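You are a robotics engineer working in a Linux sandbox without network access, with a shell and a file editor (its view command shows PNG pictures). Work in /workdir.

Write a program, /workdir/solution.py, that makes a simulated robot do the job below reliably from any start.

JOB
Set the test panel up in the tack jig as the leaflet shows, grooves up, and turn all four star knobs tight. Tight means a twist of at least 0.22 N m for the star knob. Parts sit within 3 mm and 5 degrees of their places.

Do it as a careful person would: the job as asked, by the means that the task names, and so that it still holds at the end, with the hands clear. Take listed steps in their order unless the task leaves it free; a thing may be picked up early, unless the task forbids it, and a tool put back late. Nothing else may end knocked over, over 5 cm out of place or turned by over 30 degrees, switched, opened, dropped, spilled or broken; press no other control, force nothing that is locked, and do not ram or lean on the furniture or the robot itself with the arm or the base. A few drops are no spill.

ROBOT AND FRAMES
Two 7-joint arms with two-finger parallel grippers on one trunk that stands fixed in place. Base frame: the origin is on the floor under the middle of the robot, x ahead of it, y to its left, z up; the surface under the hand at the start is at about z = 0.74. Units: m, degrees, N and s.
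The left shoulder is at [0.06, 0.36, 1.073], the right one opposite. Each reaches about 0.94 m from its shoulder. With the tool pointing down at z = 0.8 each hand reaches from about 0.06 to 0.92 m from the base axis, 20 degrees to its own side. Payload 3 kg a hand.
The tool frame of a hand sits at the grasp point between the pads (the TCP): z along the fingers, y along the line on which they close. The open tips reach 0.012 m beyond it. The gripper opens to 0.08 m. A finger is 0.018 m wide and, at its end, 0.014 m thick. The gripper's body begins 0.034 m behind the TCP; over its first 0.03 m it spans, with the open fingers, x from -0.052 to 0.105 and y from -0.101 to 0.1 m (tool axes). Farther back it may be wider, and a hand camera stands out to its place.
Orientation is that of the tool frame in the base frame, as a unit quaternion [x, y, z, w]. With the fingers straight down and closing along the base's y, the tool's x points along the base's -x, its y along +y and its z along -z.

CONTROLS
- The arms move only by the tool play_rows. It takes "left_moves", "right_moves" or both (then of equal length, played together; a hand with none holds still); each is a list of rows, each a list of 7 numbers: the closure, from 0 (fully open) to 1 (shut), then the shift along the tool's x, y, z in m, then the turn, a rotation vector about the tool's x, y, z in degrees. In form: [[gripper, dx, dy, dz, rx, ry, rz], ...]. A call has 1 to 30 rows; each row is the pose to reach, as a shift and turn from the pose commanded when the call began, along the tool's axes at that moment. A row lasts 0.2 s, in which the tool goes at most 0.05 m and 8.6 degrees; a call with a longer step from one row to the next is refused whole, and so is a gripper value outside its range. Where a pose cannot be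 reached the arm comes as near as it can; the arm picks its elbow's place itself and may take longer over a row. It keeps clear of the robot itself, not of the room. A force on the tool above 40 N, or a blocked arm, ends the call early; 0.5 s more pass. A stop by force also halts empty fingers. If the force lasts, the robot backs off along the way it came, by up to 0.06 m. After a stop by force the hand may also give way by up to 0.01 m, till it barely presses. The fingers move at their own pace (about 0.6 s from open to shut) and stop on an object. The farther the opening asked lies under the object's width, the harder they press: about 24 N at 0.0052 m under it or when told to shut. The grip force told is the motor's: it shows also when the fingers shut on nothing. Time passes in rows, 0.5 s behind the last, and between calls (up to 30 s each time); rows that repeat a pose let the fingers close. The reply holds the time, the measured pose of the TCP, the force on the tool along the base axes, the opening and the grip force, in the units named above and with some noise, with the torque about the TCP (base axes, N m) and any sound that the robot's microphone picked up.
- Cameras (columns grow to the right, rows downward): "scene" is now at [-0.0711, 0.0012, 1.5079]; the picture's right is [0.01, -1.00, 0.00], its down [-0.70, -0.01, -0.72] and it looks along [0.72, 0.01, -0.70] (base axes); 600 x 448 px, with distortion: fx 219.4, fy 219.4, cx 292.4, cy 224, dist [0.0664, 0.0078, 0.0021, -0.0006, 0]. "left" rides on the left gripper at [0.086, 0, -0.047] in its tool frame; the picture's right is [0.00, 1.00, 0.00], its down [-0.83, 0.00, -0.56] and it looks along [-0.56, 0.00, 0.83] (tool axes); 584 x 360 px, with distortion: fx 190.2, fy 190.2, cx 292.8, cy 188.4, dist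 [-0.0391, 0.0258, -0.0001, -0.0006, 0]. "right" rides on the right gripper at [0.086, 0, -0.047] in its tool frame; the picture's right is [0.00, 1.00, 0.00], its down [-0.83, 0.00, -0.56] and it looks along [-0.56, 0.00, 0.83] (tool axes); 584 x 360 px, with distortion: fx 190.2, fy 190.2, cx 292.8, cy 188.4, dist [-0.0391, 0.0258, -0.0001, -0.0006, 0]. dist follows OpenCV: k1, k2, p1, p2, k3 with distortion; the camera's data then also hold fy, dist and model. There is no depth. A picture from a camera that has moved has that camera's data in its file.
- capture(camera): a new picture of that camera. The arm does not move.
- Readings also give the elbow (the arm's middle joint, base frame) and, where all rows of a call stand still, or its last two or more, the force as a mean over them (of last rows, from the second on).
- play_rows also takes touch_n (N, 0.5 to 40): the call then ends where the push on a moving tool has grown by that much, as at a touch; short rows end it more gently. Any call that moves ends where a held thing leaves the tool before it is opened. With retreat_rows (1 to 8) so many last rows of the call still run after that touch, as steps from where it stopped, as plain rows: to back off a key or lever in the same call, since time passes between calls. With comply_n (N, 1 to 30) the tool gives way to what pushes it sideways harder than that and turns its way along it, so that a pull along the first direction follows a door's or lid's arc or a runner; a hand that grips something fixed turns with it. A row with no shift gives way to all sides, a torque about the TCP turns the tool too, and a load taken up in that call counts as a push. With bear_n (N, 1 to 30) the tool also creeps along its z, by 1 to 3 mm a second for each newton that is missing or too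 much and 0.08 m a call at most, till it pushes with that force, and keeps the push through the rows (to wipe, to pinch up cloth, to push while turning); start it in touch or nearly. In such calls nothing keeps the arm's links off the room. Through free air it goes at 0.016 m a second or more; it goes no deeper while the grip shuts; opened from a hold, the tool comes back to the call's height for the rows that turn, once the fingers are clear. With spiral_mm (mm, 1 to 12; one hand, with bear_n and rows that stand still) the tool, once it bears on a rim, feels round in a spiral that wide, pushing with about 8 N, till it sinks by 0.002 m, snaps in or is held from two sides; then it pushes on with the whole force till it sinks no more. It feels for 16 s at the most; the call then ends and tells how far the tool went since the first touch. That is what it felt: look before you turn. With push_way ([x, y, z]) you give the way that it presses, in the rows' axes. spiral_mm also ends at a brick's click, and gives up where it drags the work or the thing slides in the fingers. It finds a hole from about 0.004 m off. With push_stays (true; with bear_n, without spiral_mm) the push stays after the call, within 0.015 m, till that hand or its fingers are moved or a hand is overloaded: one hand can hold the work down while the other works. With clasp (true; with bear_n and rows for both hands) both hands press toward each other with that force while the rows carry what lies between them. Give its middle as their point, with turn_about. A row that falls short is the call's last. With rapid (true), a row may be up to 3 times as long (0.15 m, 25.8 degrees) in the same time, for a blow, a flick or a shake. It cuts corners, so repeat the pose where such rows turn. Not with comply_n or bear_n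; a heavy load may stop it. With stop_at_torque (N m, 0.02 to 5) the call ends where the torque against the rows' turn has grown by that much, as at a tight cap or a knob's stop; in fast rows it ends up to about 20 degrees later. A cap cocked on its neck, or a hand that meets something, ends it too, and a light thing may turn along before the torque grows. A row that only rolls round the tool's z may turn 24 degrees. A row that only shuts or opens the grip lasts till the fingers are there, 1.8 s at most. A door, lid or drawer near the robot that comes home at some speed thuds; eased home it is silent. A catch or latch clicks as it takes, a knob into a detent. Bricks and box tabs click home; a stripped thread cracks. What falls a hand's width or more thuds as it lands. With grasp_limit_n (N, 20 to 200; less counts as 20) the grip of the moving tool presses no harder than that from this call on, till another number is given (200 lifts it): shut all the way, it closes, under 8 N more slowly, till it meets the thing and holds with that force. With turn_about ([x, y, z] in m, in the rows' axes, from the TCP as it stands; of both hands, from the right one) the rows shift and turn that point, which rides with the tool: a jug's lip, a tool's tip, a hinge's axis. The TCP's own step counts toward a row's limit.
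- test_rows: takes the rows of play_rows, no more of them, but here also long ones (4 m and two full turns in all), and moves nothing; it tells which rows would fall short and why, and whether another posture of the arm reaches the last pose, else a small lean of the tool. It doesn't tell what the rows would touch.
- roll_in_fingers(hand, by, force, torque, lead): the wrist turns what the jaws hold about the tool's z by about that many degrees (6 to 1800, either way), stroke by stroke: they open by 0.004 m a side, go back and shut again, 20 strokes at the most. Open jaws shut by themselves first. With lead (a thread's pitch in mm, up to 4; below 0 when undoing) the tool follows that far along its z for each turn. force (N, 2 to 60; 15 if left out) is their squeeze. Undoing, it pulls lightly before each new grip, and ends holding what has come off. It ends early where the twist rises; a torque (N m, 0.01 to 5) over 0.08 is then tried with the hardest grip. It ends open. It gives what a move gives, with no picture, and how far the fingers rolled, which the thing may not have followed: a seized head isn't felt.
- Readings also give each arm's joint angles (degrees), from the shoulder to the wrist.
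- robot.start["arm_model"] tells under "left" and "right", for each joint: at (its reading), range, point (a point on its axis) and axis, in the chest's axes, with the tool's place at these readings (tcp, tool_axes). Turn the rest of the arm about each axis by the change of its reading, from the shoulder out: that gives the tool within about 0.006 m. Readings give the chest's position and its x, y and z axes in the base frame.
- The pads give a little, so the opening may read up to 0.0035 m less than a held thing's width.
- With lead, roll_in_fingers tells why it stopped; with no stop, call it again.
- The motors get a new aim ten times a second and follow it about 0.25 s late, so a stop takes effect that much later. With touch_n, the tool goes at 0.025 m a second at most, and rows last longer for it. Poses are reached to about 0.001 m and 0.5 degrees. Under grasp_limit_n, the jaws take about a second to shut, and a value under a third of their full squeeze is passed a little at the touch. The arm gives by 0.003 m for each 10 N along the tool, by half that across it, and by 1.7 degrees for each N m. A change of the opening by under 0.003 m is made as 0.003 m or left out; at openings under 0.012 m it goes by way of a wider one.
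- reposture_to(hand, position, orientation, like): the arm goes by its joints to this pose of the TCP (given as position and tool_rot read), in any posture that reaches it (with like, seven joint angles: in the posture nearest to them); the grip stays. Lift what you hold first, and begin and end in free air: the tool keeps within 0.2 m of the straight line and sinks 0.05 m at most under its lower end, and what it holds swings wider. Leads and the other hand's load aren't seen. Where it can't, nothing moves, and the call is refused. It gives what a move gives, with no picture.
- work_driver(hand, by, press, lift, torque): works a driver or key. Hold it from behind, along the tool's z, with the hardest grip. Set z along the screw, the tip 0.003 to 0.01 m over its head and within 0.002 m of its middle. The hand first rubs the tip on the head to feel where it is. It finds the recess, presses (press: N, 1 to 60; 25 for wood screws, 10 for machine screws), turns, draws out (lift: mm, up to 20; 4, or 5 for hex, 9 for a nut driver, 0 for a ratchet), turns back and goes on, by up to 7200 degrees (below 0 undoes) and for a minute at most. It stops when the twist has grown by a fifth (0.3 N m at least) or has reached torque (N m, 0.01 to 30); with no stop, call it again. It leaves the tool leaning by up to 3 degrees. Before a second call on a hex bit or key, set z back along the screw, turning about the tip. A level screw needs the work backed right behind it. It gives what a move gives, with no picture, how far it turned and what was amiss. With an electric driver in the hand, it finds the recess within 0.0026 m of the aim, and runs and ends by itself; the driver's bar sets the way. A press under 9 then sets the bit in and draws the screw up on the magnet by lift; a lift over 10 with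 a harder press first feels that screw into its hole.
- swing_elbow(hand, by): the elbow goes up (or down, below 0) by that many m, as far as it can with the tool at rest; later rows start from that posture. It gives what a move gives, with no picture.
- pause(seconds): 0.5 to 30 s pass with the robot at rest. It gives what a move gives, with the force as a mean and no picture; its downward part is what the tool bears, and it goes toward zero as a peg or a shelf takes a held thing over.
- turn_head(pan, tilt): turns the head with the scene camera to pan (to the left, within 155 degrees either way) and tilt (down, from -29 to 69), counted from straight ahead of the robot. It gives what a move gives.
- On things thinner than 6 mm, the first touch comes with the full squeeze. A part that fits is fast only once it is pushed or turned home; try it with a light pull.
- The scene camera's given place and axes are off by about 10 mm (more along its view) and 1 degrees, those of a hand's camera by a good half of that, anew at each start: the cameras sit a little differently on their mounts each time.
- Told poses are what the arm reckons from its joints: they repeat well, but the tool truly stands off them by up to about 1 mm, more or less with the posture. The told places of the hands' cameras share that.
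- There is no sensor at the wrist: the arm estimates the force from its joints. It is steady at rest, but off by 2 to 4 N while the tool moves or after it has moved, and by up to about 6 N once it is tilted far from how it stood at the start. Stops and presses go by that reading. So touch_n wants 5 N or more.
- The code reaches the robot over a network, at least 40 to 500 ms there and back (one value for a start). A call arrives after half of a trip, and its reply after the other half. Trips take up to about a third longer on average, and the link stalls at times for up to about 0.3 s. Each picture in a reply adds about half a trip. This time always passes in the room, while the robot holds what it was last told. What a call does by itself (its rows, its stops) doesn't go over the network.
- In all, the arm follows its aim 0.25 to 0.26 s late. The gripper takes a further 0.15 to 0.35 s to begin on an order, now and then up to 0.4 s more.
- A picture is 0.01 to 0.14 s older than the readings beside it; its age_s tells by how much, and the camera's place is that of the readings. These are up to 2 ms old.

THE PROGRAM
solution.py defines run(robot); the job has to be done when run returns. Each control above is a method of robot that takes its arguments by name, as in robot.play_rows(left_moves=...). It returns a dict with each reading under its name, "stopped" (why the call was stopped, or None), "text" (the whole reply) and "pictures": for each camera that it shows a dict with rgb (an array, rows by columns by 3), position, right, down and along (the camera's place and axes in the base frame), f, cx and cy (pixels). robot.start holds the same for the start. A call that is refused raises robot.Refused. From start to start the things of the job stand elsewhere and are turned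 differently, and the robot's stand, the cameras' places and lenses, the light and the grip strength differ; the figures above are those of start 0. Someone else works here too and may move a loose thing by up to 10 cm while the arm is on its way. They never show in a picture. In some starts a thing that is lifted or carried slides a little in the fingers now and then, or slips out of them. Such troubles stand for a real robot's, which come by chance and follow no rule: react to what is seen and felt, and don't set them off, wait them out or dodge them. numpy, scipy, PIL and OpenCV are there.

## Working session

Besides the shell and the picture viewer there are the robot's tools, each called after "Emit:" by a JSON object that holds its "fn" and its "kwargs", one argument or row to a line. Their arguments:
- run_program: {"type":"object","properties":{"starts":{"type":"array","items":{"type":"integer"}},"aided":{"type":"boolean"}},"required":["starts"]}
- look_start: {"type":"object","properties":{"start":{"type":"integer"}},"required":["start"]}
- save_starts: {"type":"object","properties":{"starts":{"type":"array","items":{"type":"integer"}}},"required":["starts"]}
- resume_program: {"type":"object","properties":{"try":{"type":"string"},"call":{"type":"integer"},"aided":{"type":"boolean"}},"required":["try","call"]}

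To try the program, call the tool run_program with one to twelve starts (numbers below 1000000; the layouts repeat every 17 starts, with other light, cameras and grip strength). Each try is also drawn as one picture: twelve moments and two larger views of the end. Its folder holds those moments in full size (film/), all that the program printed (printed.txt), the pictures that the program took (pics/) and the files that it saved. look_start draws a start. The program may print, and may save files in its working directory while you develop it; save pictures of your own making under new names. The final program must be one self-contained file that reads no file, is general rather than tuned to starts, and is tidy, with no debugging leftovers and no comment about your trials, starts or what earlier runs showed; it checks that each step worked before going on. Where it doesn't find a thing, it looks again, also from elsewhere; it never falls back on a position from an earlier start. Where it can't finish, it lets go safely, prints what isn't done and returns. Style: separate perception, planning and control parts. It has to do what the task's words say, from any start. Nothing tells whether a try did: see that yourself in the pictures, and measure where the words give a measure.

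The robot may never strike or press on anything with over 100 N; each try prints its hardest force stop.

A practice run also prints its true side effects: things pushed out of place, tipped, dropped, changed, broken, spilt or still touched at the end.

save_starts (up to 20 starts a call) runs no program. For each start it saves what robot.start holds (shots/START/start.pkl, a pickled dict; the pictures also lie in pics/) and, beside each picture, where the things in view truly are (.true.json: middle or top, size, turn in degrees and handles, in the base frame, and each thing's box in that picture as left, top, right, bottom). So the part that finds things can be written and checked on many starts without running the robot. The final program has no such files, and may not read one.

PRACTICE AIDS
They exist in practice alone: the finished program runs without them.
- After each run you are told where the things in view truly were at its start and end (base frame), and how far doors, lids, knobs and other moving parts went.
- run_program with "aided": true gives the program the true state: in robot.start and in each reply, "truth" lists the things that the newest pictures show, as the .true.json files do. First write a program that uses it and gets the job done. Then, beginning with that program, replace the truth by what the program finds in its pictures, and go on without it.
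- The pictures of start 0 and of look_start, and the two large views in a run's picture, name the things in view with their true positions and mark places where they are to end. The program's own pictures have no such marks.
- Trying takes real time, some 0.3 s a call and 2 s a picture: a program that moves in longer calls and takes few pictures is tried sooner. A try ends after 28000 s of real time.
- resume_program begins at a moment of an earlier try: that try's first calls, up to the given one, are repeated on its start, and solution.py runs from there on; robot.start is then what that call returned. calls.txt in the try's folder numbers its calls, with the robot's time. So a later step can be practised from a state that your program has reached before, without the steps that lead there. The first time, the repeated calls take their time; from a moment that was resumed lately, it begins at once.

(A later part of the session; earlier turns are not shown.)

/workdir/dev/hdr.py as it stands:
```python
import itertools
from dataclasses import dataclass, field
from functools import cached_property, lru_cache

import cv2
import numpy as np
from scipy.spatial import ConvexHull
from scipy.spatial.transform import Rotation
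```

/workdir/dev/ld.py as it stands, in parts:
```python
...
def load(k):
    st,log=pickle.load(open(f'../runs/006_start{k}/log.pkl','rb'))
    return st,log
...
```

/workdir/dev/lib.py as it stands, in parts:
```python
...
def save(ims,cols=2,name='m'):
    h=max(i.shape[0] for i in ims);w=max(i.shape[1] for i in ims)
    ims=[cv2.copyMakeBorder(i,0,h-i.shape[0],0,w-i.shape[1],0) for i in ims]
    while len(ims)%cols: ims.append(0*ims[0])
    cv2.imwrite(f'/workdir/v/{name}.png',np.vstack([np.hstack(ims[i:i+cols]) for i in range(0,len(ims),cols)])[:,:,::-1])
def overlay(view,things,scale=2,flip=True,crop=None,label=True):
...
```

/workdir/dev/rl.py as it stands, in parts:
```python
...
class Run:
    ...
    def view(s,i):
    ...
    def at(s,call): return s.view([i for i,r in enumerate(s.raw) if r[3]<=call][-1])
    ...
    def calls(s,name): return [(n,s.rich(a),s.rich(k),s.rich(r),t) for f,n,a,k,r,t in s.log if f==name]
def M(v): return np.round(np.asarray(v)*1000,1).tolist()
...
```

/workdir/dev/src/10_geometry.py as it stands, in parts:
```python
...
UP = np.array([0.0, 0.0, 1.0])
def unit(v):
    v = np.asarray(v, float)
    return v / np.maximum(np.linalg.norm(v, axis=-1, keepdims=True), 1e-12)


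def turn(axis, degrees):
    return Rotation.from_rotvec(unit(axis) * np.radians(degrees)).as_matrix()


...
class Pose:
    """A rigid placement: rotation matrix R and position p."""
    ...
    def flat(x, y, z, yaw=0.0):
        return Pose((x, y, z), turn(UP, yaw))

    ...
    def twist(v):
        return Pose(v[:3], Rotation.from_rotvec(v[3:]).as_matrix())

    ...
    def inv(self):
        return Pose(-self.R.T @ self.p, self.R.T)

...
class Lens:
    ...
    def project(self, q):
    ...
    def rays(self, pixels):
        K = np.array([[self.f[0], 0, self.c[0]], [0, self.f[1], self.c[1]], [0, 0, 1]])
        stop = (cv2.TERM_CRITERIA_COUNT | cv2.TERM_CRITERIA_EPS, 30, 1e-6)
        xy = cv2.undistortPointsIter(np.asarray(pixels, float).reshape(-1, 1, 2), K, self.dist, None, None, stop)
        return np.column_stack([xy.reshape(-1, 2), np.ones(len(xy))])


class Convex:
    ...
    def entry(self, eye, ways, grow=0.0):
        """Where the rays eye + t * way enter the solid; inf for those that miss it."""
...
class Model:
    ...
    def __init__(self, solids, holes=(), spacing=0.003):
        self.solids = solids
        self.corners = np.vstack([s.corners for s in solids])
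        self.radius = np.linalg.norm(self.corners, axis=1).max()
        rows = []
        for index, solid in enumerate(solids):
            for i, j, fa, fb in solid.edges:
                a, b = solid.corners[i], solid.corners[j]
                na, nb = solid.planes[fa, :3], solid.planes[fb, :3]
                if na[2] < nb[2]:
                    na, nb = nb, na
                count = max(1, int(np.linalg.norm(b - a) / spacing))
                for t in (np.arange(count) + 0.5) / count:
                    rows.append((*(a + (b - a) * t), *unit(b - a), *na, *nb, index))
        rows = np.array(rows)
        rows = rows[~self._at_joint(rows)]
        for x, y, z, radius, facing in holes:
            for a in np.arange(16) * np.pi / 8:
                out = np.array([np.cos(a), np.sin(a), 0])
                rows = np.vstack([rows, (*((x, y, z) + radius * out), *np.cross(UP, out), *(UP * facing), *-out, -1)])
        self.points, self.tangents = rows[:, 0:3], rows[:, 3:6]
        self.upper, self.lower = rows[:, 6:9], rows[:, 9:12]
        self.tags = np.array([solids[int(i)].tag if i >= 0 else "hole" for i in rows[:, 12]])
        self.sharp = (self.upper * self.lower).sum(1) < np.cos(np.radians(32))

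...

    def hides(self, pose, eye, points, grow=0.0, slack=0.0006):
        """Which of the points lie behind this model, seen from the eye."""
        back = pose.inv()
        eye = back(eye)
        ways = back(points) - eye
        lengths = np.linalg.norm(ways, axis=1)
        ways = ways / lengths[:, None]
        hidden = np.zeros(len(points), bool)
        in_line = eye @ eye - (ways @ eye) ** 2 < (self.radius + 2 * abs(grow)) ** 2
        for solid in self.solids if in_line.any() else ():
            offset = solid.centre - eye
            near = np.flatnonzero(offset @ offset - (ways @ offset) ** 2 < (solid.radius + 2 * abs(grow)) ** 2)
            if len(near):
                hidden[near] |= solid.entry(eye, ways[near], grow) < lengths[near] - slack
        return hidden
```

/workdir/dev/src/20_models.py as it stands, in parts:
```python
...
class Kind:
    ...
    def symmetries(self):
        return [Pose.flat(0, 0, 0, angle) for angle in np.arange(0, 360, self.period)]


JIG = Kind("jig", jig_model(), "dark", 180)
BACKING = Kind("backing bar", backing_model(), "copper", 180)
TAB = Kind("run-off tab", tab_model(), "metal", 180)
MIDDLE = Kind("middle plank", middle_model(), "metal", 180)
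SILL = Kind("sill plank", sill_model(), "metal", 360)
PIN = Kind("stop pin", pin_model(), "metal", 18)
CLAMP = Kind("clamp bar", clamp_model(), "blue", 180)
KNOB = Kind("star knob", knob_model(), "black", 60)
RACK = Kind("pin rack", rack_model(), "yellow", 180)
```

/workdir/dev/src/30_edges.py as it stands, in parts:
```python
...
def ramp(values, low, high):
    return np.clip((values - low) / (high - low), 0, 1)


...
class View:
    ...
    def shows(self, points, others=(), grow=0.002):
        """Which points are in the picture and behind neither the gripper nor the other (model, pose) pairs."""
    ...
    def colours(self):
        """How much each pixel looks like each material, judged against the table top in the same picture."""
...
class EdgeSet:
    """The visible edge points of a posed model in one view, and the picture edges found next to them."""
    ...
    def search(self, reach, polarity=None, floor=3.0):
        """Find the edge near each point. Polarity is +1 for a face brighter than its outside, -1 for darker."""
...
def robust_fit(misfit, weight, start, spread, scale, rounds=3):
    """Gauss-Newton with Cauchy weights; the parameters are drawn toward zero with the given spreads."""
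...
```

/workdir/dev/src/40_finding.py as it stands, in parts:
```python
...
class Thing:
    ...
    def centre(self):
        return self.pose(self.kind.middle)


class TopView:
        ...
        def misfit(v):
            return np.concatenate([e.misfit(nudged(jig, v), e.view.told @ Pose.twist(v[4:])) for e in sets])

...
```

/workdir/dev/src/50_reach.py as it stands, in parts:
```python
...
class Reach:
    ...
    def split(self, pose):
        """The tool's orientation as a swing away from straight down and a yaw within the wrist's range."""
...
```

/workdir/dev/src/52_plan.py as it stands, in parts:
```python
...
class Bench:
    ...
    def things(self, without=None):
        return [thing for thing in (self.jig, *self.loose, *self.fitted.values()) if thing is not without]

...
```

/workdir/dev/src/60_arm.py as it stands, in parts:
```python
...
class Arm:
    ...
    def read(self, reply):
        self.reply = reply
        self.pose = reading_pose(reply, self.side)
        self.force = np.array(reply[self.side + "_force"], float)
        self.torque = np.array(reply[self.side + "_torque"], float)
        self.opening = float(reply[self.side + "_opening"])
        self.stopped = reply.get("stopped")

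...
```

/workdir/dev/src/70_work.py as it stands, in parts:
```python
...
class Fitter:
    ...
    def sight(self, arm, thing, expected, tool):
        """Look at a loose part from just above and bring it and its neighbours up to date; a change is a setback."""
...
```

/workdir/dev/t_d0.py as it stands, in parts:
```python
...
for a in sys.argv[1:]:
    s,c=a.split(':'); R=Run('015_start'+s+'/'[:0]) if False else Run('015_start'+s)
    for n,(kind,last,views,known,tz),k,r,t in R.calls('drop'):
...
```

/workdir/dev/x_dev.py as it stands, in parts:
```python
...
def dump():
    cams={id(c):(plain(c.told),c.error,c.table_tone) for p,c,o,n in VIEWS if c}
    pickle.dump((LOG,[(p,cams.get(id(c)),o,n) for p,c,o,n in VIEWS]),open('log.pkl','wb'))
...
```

View /workdir/v/m.png

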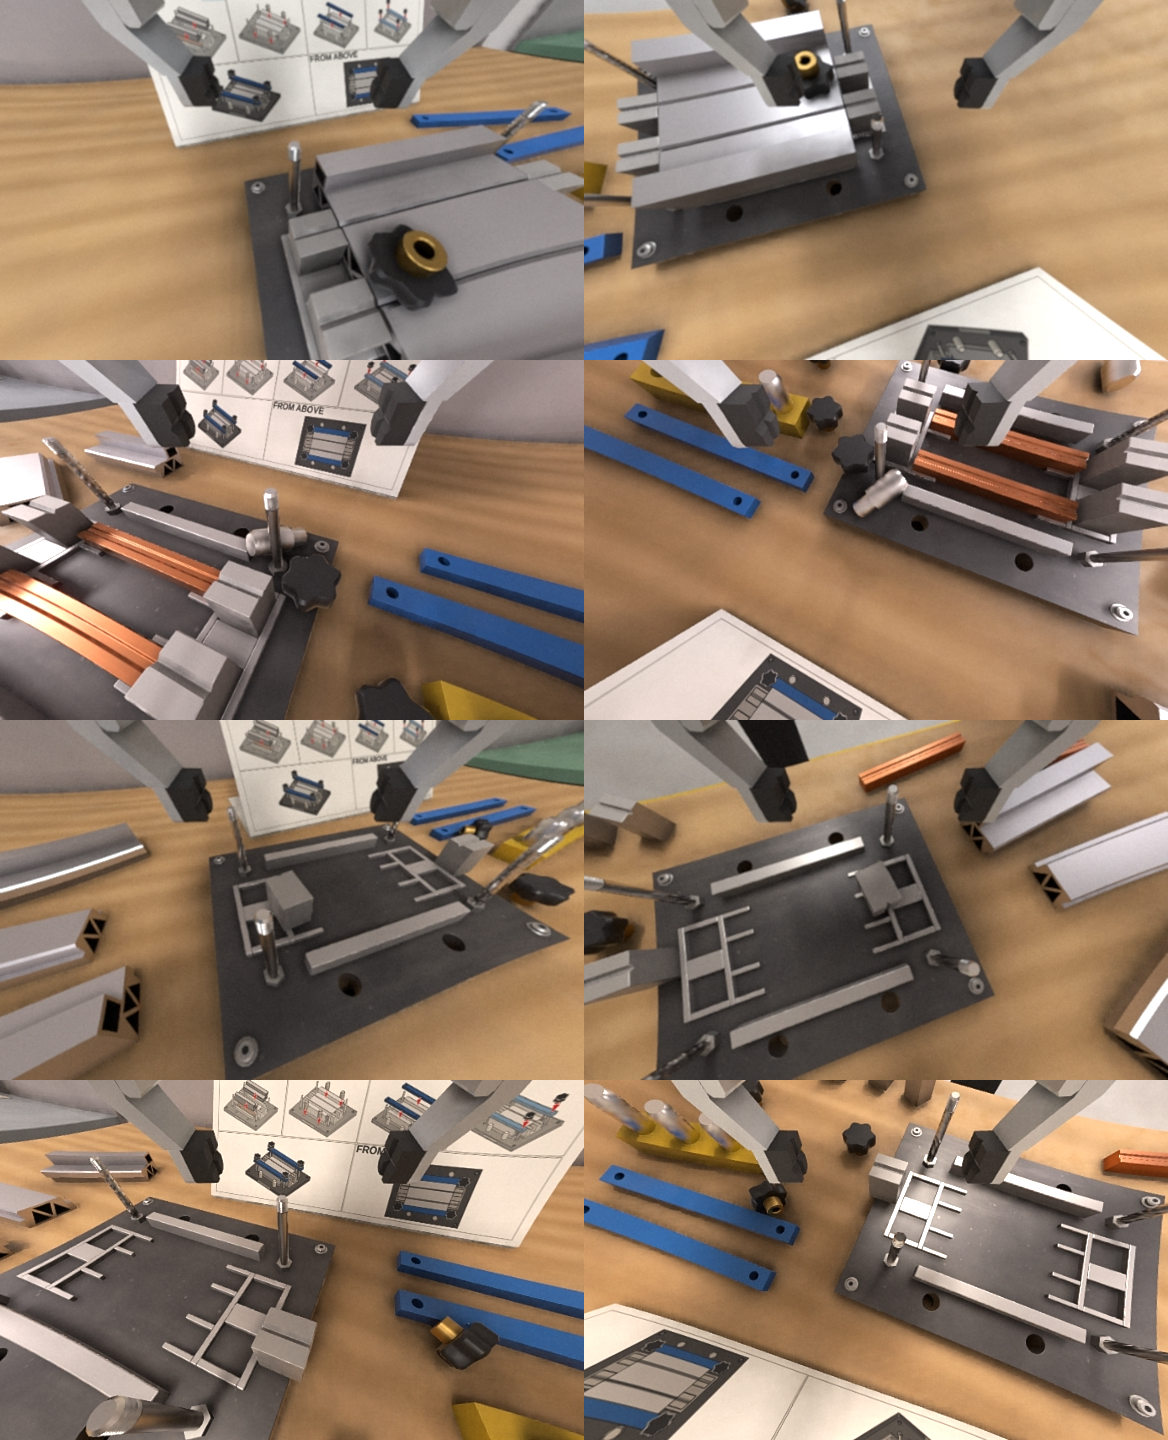

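```bash
cd /workdir/dev; python - <<'E'
import re
s=open('src/10_geometry.py').read()
old=s[s.index('    def hides(self, pose, eye, points'):]
new='''    def ranges(self, pose, eye, ways, grow=0.0):
        """How far these rays from the eye go till they meet the model; inf for those that miss it."""
        eye, ways = pose.inv()(eye), ways @ pose.R
        reach = np.full(len(ways), np.inf)
        in_line = np.flatnonzero(eye @ eye - (ways @ eye) ** 2 < (self.radius + 2 * abs(grow)) ** 2)
        ways = ways[in_line]
        for solid in self.solids if len(in_line) else ():
            offset = solid.centre - eye
            near = offset @ offset - (ways @ offset) ** 2 < (solid.radius + 2 * abs(grow)) ** 2
            if near.any():
                reach[in_line[near]] = np.minimum(reach[in_line[near]], solid.entry(eye, ways[near], grow))
        return reach

    def hides(self, pose, eye, points, grow=0.0):
        """Which of the points lie behind this model, seen from the eye."""
        return self.ranges(pose, eye, unit(points - eye), grow) < np.linalg.norm(points - eye, axis=1) - 0.0006

    @cached_property
    def aspects(self):
        """For each of the BEARINGS: an even sample of the edge points seen from there, and the length that each stands for."""
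        samples, lengths = [], []
        for bearing in BEARINGS:
            upper, lower = self.upper @ bearing, self.lower @ bearing
            index = np.flatnonzero((upper * lower < 0) | (self.sharp & (np.maximum(upper, lower) > 0)))
            index = index[~self.hides(Pose(), bearing * 10, self.points[index])]
            samples.append(np.random.default_rng(0).permutation(np.resize(np.random.default_rng(1).permutation(index), 160)))
            lengths.append(len(index) * self.spacing)
        return np.array(samples), np.array(lengths)
'''
s=s.replace(old,new)
s=s.replace('''        self.solids = solids
        self.corners = np.vstack''','''        self.solids, self.spacing = solids, spacing
        self.corners = np.vstack''')
s=s.replace('''def turn(axis, degrees):''','''def spread_on_sphere(count):
    z, angle = np.linspace(-1, 1, 2 * count + 1)[1::2], np.arange(count) * np.pi * (3 - 5 ** 0.5)
    return np.column_stack([np.sqrt(1 - z * z) * np.cos(angle), np.sqrt(1 - z * z) * np.sin(angle), z])


BEARINGS = spread_on_sphere(300)


def turn(axis, degrees):''')
open('src/10_geometry.py','w').write(s)
s=open('src/20_models.py').read()
s=s.replace('''        return [Pose.flat(0, 0, 0, angle) for angle in np.arange(0, 360, self.period)]
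''','''        return [Pose.flat(0, 0, 0, angle) for angle in np.arange(0, 360, self.period)]

    @cached_property
    def rests(self):
        """The poses in which the part lies still on a level top at z = 0, with its middle over the origin."""
        poses = []
        for axis in {"run-off tab": "xy", "stop pin": "x", "star knob": "x"}.get(self.name, "y"):
            turns = Rotation.from_euler(axis, np.arange(360)[:, None], degrees=True).as_matrix()
            heights = -((self.model.corners - self.centroid) @ turns[:, 2].T).min(0)
            for angle in np.flatnonzero(heights == minimum_filter1d(heights, 25, mode="wrap")):
                pose = Pose(UP * heights[angle] - turns[angle] @ self.centroid, turns[angle])
                if not any((pose @ s).R[2] @ other.R[2] > 0.99 for other in poses for s in self.symmetries):
                    poses.append(pose)
        return poses

    @cached_property
    def centroid(self):
        solids = self.model.solids
        return np.average([s.corners.mean(0) for s in solids], axis=0, weights=[ConvexHull(s.corners).volume for s in solids])
''')
open('src/20_models.py','w').write(s)
s=open('hdr.py').read().replace('from scipy.spatial import','from scipy.ndimage import minimum_filter1d\nfrom scipy.spatial import')
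open('hdr.py','w').write(s)
E
cat > src/45_search.py <<'E'
# ======================================================================
# Perception: a part that may lie any way
# ======================================================================

DIRECTIONS = 8


def edge_maps(view):
    """For each of some directions across an edge: per pixel, from 0 to 1, whether such an edge runs through it."""
    gx, gy = (cv2.Sobel(view.smooth, cv2.CV_32F, *order) / 8 for order in ((1, 0), (0, 1)))
    strengths, crests = [], []
    for angle in np.arange(DIRECTIONS) * np.pi / DIRECTIONS:
        cos, sin = float(np.cos(angle)), float(np.sin(angle))
        x, y = np.meshgrid(np.arange(-3, 4), np.arange(-3, 4))
        along = np.exp(-((x * cos + y * sin) / 0.6) ** 2 - ((y * cos - x * sin) / 2.2) ** 2)
        change = cv2.filter2D(gx * cos + gy * sin, -1, along / along.sum())
        grey = change.mean(2)
        strength = np.sqrt(grey ** 2 + 4 * ((change - grey[..., None]) ** 2).mean(2))
        beside = [cv2.warpAffine(strength, np.array([[1, 0, k * cos], [0, 1, k * sin]]), grey.shape[::-1]) for k in (1, -1, 3, -3)]
        crests.append(np.where(strength >= np.maximum(*beside[:2]), strength - np.minimum(*beside[2:]), 0))
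        strengths.append(strength)
    strengths = np.array(strengths)
    return (ramp(np.array(crests), 1.2, 6.0) * ramp(strengths / (strengths.max(0) + 1e-6), 0.7, 0.9)).astype(np.float32)


def widened(image, width):
    """Each value also counts nearby, fading out at about twice this many pixels."""
    result = grown = image
    for step in range(1, int(2 * width) + 1):
        grown = cv2.dilate(grown, cv2.getStructuringElement(cv2.MORPH_CROSS if step % 2 else cv2.MORPH_RECT, (3, 3)))
        result = np.maximum(result, grown * np.float32(np.exp(-0.5 * (step / width) ** 2)))
    return result


class Evidence:
    """What one picture shows of a kind of part, beyond the known things."""

    def __init__(self, view, kind, known, table_z):
        self.view, self.kind, self.eye = view, kind, view.pose
        h, w = view.rgb.shape[:2]
        pixels = np.stack(np.meshgrid(np.arange(0, w, 2), np.arange(0, h, 2)), -1) + 0.5
        ways = unit(view.lens.rays(pixels)) @ self.eye.R.T
        ranges = [(table_z - self.eye.p[2]) / np.minimum(ways[:, 2], -1e-3)]
        ranges += [thing.kind.model.ranges(thing.pose, self.eye.p, ways) for thing in known]
        alike = np.array([False] + [TINTS[thing.kind.colour] == TINTS[kind.colour] for thing in known])[np.argmin(ranges, axis=0)]
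        alike = cv2.resize(cv2.dilate(alike.reshape(pixels.shape[:2]).astype(np.float32), np.ones((3, 3))), (w, h))
        depth = cv2.resize(np.min(ranges, axis=0).reshape(pixels.shape[:2]).astype(np.float32), (w, h))
        self.depth = np.where(view.clear > 0.5, depth + 0.004, 0)
        colour = view.colours[kind.colour] + (view.colours["yellow"] if kind is KNOB else 0)
        self.fill = np.minimum(np.minimum(colour, 1) - 0.5, 0.5 - 0.5 * alike)
        self.explained = np.zeros((DIRECTIONS, h, w), np.float32)
        for thing in known:
            model = thing.kind.model
            _, spot, _ = self.trace(model.points[model.sharp][None], model.tangents[model.sharp][None], thing.pose.R[None], thing.pose.p[None])
            for shift in (-1, 0, 1):
                self.explained[(spot[0] + shift) % DIRECTIONS, spot[1], spot[2]] = 1
        self.explained = np.array([cv2.dilate(layer, cv2.getStructuringElement(cv2.MORPH_ELLIPSE, (7, 7))) for layer in self.explained])
        self.edges = edge_maps(view) * (1 - self.explained) * view.clear
        self.merits = {}

    def merit(self, width):
        """Per direction and pixel: what an edge of the part earns there, if it may be this many pixels off."""
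        if width not in self.merits:
            near = np.array([widened(layer, width) for layer in self.edges])
            chance = np.array([cv2.GaussianBlur(layer, (0, 0), 4 + 2 * width) for layer in near])
            self.merits[width] = near - 0.7 * chance - 0.2 * (1 - self.explained)
        return self.merits[width]

    def sees(self, points):
        """Which points, given in the camera's axes, are in plain sight, and their rows and columns."""
        u, v = np.moveaxis(np.rint(self.view.lens.project(points)).astype(np.int32), -1, 0)
        h, w = self.depth.shape
        u, v = np.clip(u, 0, w - 1), np.clip(v, 0, h - 1)
        seen = (points[..., 2] > 0.03) & ((points * points).sum(-1) < self.depth[v, u] ** 2)
        return seen, v[seen], u[seen]

    def trace(self, points, tangents, R, p):
        """For edge points at many poses: whose each visible one is, its direction and pixel, and its pixels per metre."""
        turns = (self.eye.R.T @ R).transpose(0, 2, 1)
        points, tangents = points @ turns + ((p - self.eye.p) @ self.eye.R)[:, None], tangents @ turns
        seen, rows, columns = self.sees(points)
        points, tangents = points[seen], tangents[seen]
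        along = (tangents[:, :2] - points[:, :2] * (tangents[:, 2:] / points[:, 2:])) / points[:, 2:]
        direction = np.rint(np.arctan2(along[:, 0], -along[:, 1]) * DIRECTIONS / np.pi).astype(int) % DIRECTIONS
        return np.nonzero(seen)[0], (direction, rows, columns), np.minimum(np.hypot(*along.T), 7) * self.view.lens.f[0]

    def support(self, R, p, width, count):
        """For many poses: the pixels of edge that speak for the part there, less those against, and the most there could be."""
        model = self.kind.model
        samples, lengths = model.aspects
        aspect = (np.einsum("nij,ni->nj", R, self.eye.p - p - R @ self.kind.middle) @ BEARINGS.T).argmax(1)
        index = samples[aspect, :count]
        owner, spot, size = self.trace(model.points[index], model.tangents[index], R, p)
        size *= lengths[aspect][owner] / count
        merit, most = np.bincount(owner, self.merit(width)[spot] * size, len(p)), np.bincount(owner, size, len(p))
        points, normals = (values[np.linspace(0, len(values) - 1, count).astype(int)] for values in model.skin)
        on_top = (R[:, 2] @ normals.T > 0.5) & (BEARINGS[aspect] @ normals.T > 0.1)
        owner, index = np.nonzero(on_top)
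        seen, rows, columns = self.sees((np.einsum("nij,nj->ni", R[owner], points[index]) + p[owner] - self.eye.p) @ self.eye.R)
        fill = np.bincount(owner[seen], self.fill[rows, columns], len(p)) / (np.bincount(owner[seen], minlength=len(p)) + 1)
        return merit + 0.3 * fill * most, most

    def novelty(self, points):
        """How much that isn't explained shows about each point, and whether it is in sight."""
        edges = cv2.GaussianBlur(self.edges.max(0), (0, 0), 8)
        image = ramp(edges, 0.0, 0.12) + cv2.GaussianBlur(2 * np.maximum(self.fill, 0), (0, 0), 3)
        seen, rows, columns = self.sees((points - self.eye.p) @ self.eye.R)
        values = np.zeros(len(points))
        values[seen] = image[rows, columns]
        return values, seen


TINTS = {"metal": "grey", "dark": "grey", "black": "grey", "blue": "blue", "copper": "copper", "yellow": "yellow"}


class Terrain:
    """The height of the table and the known things on it."""

    CELL = 0.002

    def __init__(self, things, table_z):
        self.heights = np.full((750, 1000), table_z, np.float32)
        for thing in things:
            points = thing.pose(thing.kind.model.cloud)
            np.maximum.at(self.heights, self.cell(points), points[:, 2])
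        self.heights = cv2.erode(cv2.dilate(self.heights, np.ones((3, 3))), np.ones((4, 4)))

    def cell(self, points):
        return (np.clip(points[..., 0] / self.CELL, 0, 749).astype(int), np.clip((points[..., 1] + 1) / self.CELL, 0, 999).astype(int))

    def settle(self, kind, R, middles):
        """The positions at which the part touches down when it is let down in these orientations at these places."""
        cloud = kind.model.cloud
        cloud = np.vstack([cloud[:: len(cloud) // 150 + 1], kind.model.corners[:: len(kind.model.corners) // 50 + 1]])
        p = middles - R @ kind.middle
        points = cloud @ R.transpose(0, 2, 1) + p[:, None]
        return p + UP * (self.heights[self.cell(points)] - points[..., 2]).max(1)[:, None]


def total_support(evidences, R, p, width, count):
    merit = np.zeros(len(p))
    for start in range(0, len(p), 4000):
        part = slice(start, start + 4000)
        merit[part] = sum(evidence.support(R[part], p[part], width, count)[0] for evidence in evidences)
    return merit


def best_apart(kind, R, p, merit, count, size):
    """The indices of the best poses, with just one of those that nearly fill the same space."""
    axes = R[:, :, 1 if kind.is_long else 2] * kind.model.radius
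    keys = np.floor(np.column_stack([p + R @ kind.middle, axes]) / size).astype(int)
    order = np.argsort(-merit)[:count * 30]
    return order[np.sort(np.unique(keys[order], axis=0, return_index=True)[1])][:count]


def rough_poses(kind, evidences, terrain, centre, radius):
    """Scatter the part over the places where the pictures show something new, and breed the poses that fit best."""
    rng = np.random.default_rng(0)
    steps = np.arange(-radius, radius, 0.004)
    spots = np.stack(np.meshgrid(steps + centre[0], steps + centre[1], [0.0]), -1).reshape(-1, 3)
    spots[:, 2] = terrain.heights[terrain.cell(spots)]
    interest = np.zeros(len(spots))
    for height in (0.012, 0.025, 0.04) if kind.is_long else (0.012, 0.025):
        values, seen = np.sum([evidence.novelty(spots + UP * height) for evidence in evidences], axis=0)
        interest = np.maximum(interest, values / (seen + 0.7))
    chances = interest ** 5 + 1e-9
    count = 40000
    middles = spots[rng.choice(len(spots), count, p=chances / chances.sum())] + rng.normal(0, 0.003, (count, 3))
    rests = np.array([rest.R for rest in kind.rests])[rng.integers(len(kind.rests), size=count)]
    tilts = rng.normal(0, 0.15 if kind.is_long else 0.3, (count, 3)) * (1, 1, 0) * (rng.random((count, 1)) < 0.4)
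    R = (Rotation.from_rotvec(tilts) * Rotation.from_rotvec(UP * rng.uniform(0, 2 * np.pi, (count, 1)))).as_matrix() @ rests
    p = np.vstack([terrain.settle(kind, R[i:i + 4000], middles[i:i + 4000]) for i in range(0, count, 4000)])
    merit = total_support(evidences, R, p, 4, 32)
    for width, points, keep, size in ((4, 48, 300, 0.006), (4, 48, 200, 0.004), (2.5, 64, 120, 0.003), (2.5, 64, 80, 0.002),
                                      (1.5, 96, 50, 0.0015), (1.5, 96, 30, 0.001), (1.5, 160, 20, 0.0007)):
        best = np.repeat(best_apart(kind, R, p, merit, keep, 3 * size + 0.006), 6000 // keep // (points // 48))
        R, p = jiggled(kind, R[best], p[best], size * np.append(False, best[1:] == best[:-1]), terrain, rng)
        merit = total_support(evidences, R, p, width, points)
    return [Pose(p[i], R[i]) for i in best_apart(kind, R, p, merit, 4, 0.015)]


def jiggled(kind, R, p, sizes, terrain, rng):
    """The poses shifted and turned at random, so that the part's ends move by about these sizes, and set down again."""
    extent = np.ptp(kind.model.corners, axis=0) / 2
    sizes = sizes[:, None] * (rng.random((len(p), 6)) < 0.5) * rng.normal(size=(len(p), 6))
    middles = p + R @ kind.middle + np.einsum("nij,nj->ni", R, sizes[:, :3] * (1, 3 if kind.is_long else 1, 1))
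    R = R @ Rotation.from_rotvec(sizes[:, 3:] / np.sqrt(extent @ extent - extent ** 2)).as_matrix()
    return R, terrain.settle(kind, R, middles)


def fit_freely(kind, pose, views, others, reaches=(4, 3, 2, 2)):
    """Shift and turn a part in every way till its edges meet those in the pictures."""
    x, middle = np.zeros(6), Pose(kind.middle)

    def moved(v):
        return pose @ middle @ Pose.twist(v) @ middle.inv()

    for reach in reaches:
        sets = [EdgeSet(view, kind.model, moved(x), others).search(reach) for view in views]
        x, _ = robust_fit(lambda v: np.concatenate([e.misfit(moved(v)) for e in sets]),
                          np.concatenate([e.weight for e in sets]), x, [0.004] * 3 + [0.1] * 3, max(reach / 4, 0.5), 2)
    return moved(x)


def find_lying(kind, views, known, table_z, centre, radius, hints=()):
    """The likeliest pose of a part within this radius, however it lies; the hints are poses that it may well be at."""
    evidences = [Evidence(view, kind, known, table_z) for view in views]
    terrain, middle = Terrain(known, table_z), Pose(kind.middle)
    others = [thing.body for thing in known if np.linalg.norm(thing.centre - centre) < radius + 0.2]
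    poses = rough_poses(kind, evidences, terrain, centre, radius)
    for axis, angle in (((0, 1, 0), 90), ((0, 1, 0), 180), ((0, 1, 0), 270), ((1, 0, 0), 180), (UP, 90), (UP, 180)):
        poses.append(poses[0] @ middle @ Pose(R=turn(axis, angle)) @ middle.inv())
    poses = [fit_freely(kind, pose, views, others) for pose in (*poses, *hints)]
    R, p = np.array([pose.R for pose in poses]), np.array([pose.p for pose in poses])
    merit, most = np.sum([evidence.support(R, p, 1.0, 160) for evidence in evidences], axis=0)
    best = merit.argmax()
    thing = Thing(kind, poses[best], merit[best] / (most[best] + 100))
    thing.dbg = (np.round(merit).astype(int), most[best])
    return thing
E
cat > t_d1.py <<'E'
from rl import *
import sys,time
for k in (BACKING,TAB,MIDDLE,SILL,PIN,CLAMP,KNOB): print(k.name,M(k.centroid),[round(r.tilt) for r in k.rests]) if len(sys.argv)<2 else 0
for s in sys.argv[1:]:
    s,*only=s.split(':')
    R=Run('015_start'+s); ims=[]; mine=[]
    for n,(kind,last,views,known,tz),k,r,t in R.calls('drop'):
        near=[x for x in known if not any(x.kind is m.kind and np.linalg.norm(x.centre-m.centre)<0.012 for m in mine)]
        if only and str(n) not in only: continue
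        t0=time.time(); c=last(kind.middle)
        th=find_lying(kind,views,near+mine,tz,c,0.16)
        if th.score>0.15: mine.append(th)
        tr=min(t,key=lambda x:np.linalg.norm(x['centre']-th.centre)) if t else None
        print(s,n,kind.name[:6],f'{th.score:.2f} tilt {th.pose.tilt:.0f}',np.round(th.centre*1000),'true',(np.round((tr['centre']-th.centre)*1000),tr['tilt']) if tr else '',th.dbg[0][:10],round(th.dbg[1]),f'{time.time()-t0:.0f}s',flush=True)
        vs=sorted(views,key=lambda v:-v.shows(th.pose(kind.model.cloud[::9]),[x.body for x in known]).mean()/np.linalg.norm(v.pose.p-th.centre))[:1]
        for v in vs:
            u=v.project(th.centre); h=95 if kind.is_long else 45; x0,y0=np.clip(u-h,0,(584-2*h,360-2*h))
            im=overlay(v,[th],scale=3,flip=False,crop=(x0,y0,x0+2*h,y0+2*h),label=False); im=np.ascontiguousarray(cv2.resize(im,(230,230),interpolation=cv2.INTER_AREA)[::-1,::-1])
            cv2.putText(im,f'{s}:{n} {th.score:.2f}',(3,14),0,0.5,(255,255,0),1); ims.append(im)
    pickle.dump(ims,open(f'/tmp/ims{s}.pkl','wb'))
E
python t_d1.py; export OMP_NUM_THREADS=1; python t_d1.py 0 > /tmp/a.txt 2>&1 & python t_d1.py 2; wait; cat /tmp/a.txt
```

```text
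backing bar [0.0, 0.0, 7.2] [0, 90, 180]
run-off tab [0.0, 0.0, 21.7] [0, 90, 180, 90]
middle plank [-0.0, 0.0, 10.9] [0, 180]
sill plank [2.6, 0.0, 16.3] [0, 90, 149, 90, 66]
stop pin [-0.0, 0.0, 32.8] [0, 90, 180]
clamp bar [-0.0, 0.0, 6.0] [0, 90, 180]
star knob [0.0, 0.0, 18.2] [0, 53, 90, 180]
2 147 star k 0.33 tilt 2 [ 665. -191.  753.] true  [ 497  505  491  498   48   65  134   63 -168  473] 1444 8s
2 167 star k 0.33 tilt 3 [623. -28. 754.] true (array([-1.,  0., -1.]), 0) [ 492  492  496   92  143  105  150 -147  492] 1384 7s
2 188 star k 0.26 tilt 2 [ 755. -141.  753.] true  [ 335  324  334  324   88   85   83   89 -104  338] 1206 7s
2 208 stop p 0.30 tilt 91 [567. 155. 750.] true (array([ 0., -0.,  1.]), 90) [ 214  204  212 -140  124 -113  142  199  213] 616 7s
2 228 star k 0.15 tilt 0 [806. -80. 773.] true  [ 226  204  202  202  -80  -94  -59 -101 -210  209] 1435 7s
2 248 stop p 0.15 tilt 77 [1000.  -43.  752.] true (array([-167.,   -1.,   24.]), 69) [107 112  79  98 -36  83 -54  89 113  95] 637 8s
2 268 stop p 0.23 tilt 91 [ 620. -118.  749.] true (array([-1., -1.,  2.]), 90) [ 183  199  188 -146  121 -134  122  183  183] 771 7s
2 291 middle 0.45 tilt 9 [785. 248. 764.] true (array([-1.,  1., -0.]), 9) [ 2341  2340  2345   -83   522  -297   580 -1247  2341] 5099 7s
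0 54 stop p 0.21 tilt 90 [ 646. -195.  749.] true (array([-1.,  0.,  2.]), 90) [ 158  159 -118   38 -102   39  158  151] 643 8s
0 76 star k 0.25 tilt 179 [547. -45. 752.] true (array([  74., -198.,    5.]), 90) [ 248  250  249  245 -116 -170  -74 -179  -32  247] 915 6s
0 99 run-of 0.41 tilt 1 [648. -13. 778.] true (array([-0.,  1., -0.]), 0) [504 504 504 504 113 409  34 391  50 521] 1157 7s
0 120 star k 0.24 tilt 55 [ 781. -112.  755.] true  [293 289 292 -38 -40 -65 -51 -15 314] 1205 7s
0 143 stop p 0.22 tilt 1 [ 755. -104.  765.] true (array([ 0.,  1., -0.]), 0) [ 153  101  107  108 -141   89 -153  104  147  150] 585 7s
0 163 middle 0.31 tilt 0 [743. 135. 776.] true (array([-1.,  1., -0.]), 0) [1456 1414 1402 1434  -89   53 -291   76 -775 1408] 4547 8s
0 183 sill p 0.16 tilt 8 [694. 250. 771.] true (array([-1.,  1., -1.]), 8) [ 517  182  182  520 -242 -233 -288  127 -735 -415] 3117 7s
```

```bash
cd /workdir/dev; export OMP_NUM_THREADS=1; python t_d1.py 3 4 5 > /tmp/a.txt 2>&1 & python t_d1.py 7 13 14 >/tmp/b.txt 2>&1; wait; cat /tmp/a.txt /tmp/b.txt | sed 's/array//; s/  */ /g; s/\. / /g; s/\.[],]/,/g' | cut -c1-140; cat > t_m.py <<'E'
from lib import *
import sys
ims=[]
for s in sys.argv[1:]: ims+=pickle.load(open(f'/tmp/ims{s}.pkl','rb'))
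save(ims,7)
E
python t_m.py 0 2 3 4 5 7 13 14
```

```text
3 222 stop p 0.31 tilt 91 [ 944 -107 749, true (([-1, -2, 2,), 90) [ 220 220 215 -110 144 -85 136 211 213] 601 7s
3 242 stop p 0.16 tilt 90 [591 36 749, true (([1, 0, 2,), 90) [ 117 113 116 112 -149 124 -160 112 118 131] 725 7s
3 262 star k 0.16 tilt 55 [ 649 -245 753, true [ 180 -39 -8 -124 -23 -9 182] 1011 7s
3 284 star k 0.25 tilt 179 [ 703 -166 752, true (([-1, 1, 1,), 180) [ 290 291 293 289 -135 -229 -193 -213 -42 272] 1054 7s
3 305 stop p 0.22 tilt 91 [602 -20 748, true (([-0, -1, 3,), 90) [ 168 173 168 -136 83 -119 84 153 164] 679 7s
4 54 run-of 0.41 tilt 0 [747 -84 779, true (([-1, 0, -1,), 0) [553 556 555 553 2 411 66 404 32 541] 1249 7s
4 74 star k 0.27 tilt 90 [ 804 -197 758, true [ 248 247 -57 -120 -53 -112 27 273] 920 7s
4 96 run-of 0.30 tilt 90 [745 121 780, true (([-1, 1, -0,), 90) [ 176 179 182 178 -104 97 -135 122 340 166] 1046 7s
4 117 star k 0.36 tilt 2 [ 611 -124 754, true [ 520 521 517 524 95 73 113 73 -153 498] 1349 7s
4 137 stop p 0.32 tilt 90 [565 -40 751, true (([-1, 1, 0,), 90) [ 217 216 -125 115 -97 105 222 202] 595 6s
4 158 stop p 0.29 tilt 91 [600 62 751, true (([-1, 0, -0,), 90) [ 218 227 222 220 -160 147 -171 141 230 212] 702 6s
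4 180 sill p 0.42 tilt 106 [878 71 784, true (([-0, 1, -1,), 106) [1628 1630 1188 96 40 -199 174 -224 453] 3771 8s
5 206 star k 0.10 tilt 141 [ 535 -108 760, true [ 16 14 -61 -28 -45 -27 31 48] 391 7s
5 227 star k 0.24 tilt 52 [562 95 754, true (([2, 1, 0,), 53) [135 59 66 10 60 -33 158] 550 6s
5 247 star k 0.10 tilt 179 [745 108 808, true [ 140 129 125 137 -193 -251 -225 -244 -109 124] 1237 8s
5 268 stop p 0.26 tilt 90 [577 -65 748, true (([-0, 0, 3,), 90) [ 230 237 -173 86 -170 76 233 221] 797 7s
5 288 star k 0.27 tilt 54 [ 719 -140 753, true [ 310 -90 -13 -109 -41 119 284] 1067 7s
5 310 stop p 0.23 tilt 57 [885 -20 758, true (([ 1, -0, 1,), 57) [ 127 140 136 91 -91 101 -109 91 131 147] 532 9s
7 66 run-of 0.35 tilt 1 [650 -18 776, true (([-0, 0, 2,), 0) [389 388 387 389 -85 333 -68 337 49 379] 1025 7s
7 87 stop p 0.14 tilt 91 [765 -28 776, true (([-1, 1, 0,), 91) [ 112 113 112 112 -99 87 -105 97 105 112] 727 7s
7 107 star k 0.16 tilt 160 [ 799 -218 759, true [121 120 117 116 -44 -64 -18 -62 3 87] 669 6s
7 127 stop p 0.37 tilt 90 [ 859 -115 751, true (([-0, 0, 0,), 90) [ 270 279 272 -124 120 -118 128 269 266] 659 6s
7 147 stop p 0.27 tilt 90 [ 709 -111 751, true (([-0, -0, 0,), 90) [ 213 204 -143 116 -115 104 202 202] 683 7s
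7 173 sill p 0.33 tilt 0 [732 74 782, true (([-1, -1, 2,), 0) [1504 -574 -389 -560 469 -816 -549] 4448 7s
13 68 star k 0.15 tilt 126 [ 817 -135 761, true (([-10, 0, -7,), 53) [185 184 185 182 -17 -48 -27 -40 17 178] 1147 6s
13 88 stop p 0.07 tilt 87 [505 -15 749, true (([114, 0, 2,), 90) [ 55 52 57 53 -17 19 -19 32 55 56] 681 7s
13 111 stop p 0.25 tilt 2 [833 -15 786, true (([ 1, 1, -1,), 0) [173 177 179 177 -91 87 -88 90 169 170] 606 7s
13 134 stop p 0.22 tilt 50 [ 759 -113 762, true (([-0, -1, -1,), 50) [150 149 143 11 86 -19 91 152 148] 608 7s
13 157 star k 0.24 tilt 3 [ 709 -232 753, true [279 282 279 279 51 88 17 90 -47 286] 1085 7s
13 177 star k 0.31 tilt 4 [ 619 -134 753, true [ 400 401 397 398 86 134 127 134 -122 364] 1177 6s
13 196 clamp 0.36 tilt 98 [ 789 -170 764, true (([-0, -1, 0,), 91) [1060 1075 1046 1059 10 1083 -50 1041 -414 1086] 2911 7s
14 146 stop p 0.25 tilt 93 [630 -37 749, true (([-0, -1, 2,), 90) [213 195 209 211 -77 104 -71 107 210 215] 755 7s
14 170 star k 0.07 tilt 91 [802 118 787, true (([-657, -712, -770,), 90) [ 83 91 84 83 -130 -103 -86 -104 -65 90] 1257 7s
14 190 star k 0.18 tilt 90 [ 707 -300 757, true [ 208 209 -94 -162 -103 -165 106 224] 1124 7s
14 210 stop p 0.30 tilt 92 [561 -42 751, true (([-0, -1, -0,), 90) [ 215 233 222 -109 131 -108 120 211 214] 666 7s
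14 231 stop p 0.31 tilt 89 [909 12 751, true (([ 0, -1, -0,), 90) [ 259 257 -150 146 -130 142 235 248] 725 7s
14 253 clamp 0.63 tilt 91 [ 829 -146 765, true (([ 1, -1, -1,), 90) [1454 1625 1470 1634 155 1640 175 1632 -244 1585] 2484 8s
14 274 sill p 0.31 tilt 5 [533 -87 777, true (([186, 303, 21,), 62) [ 273 369 356 324 56 61 228 -34 -281 -17] 1107 6s
```

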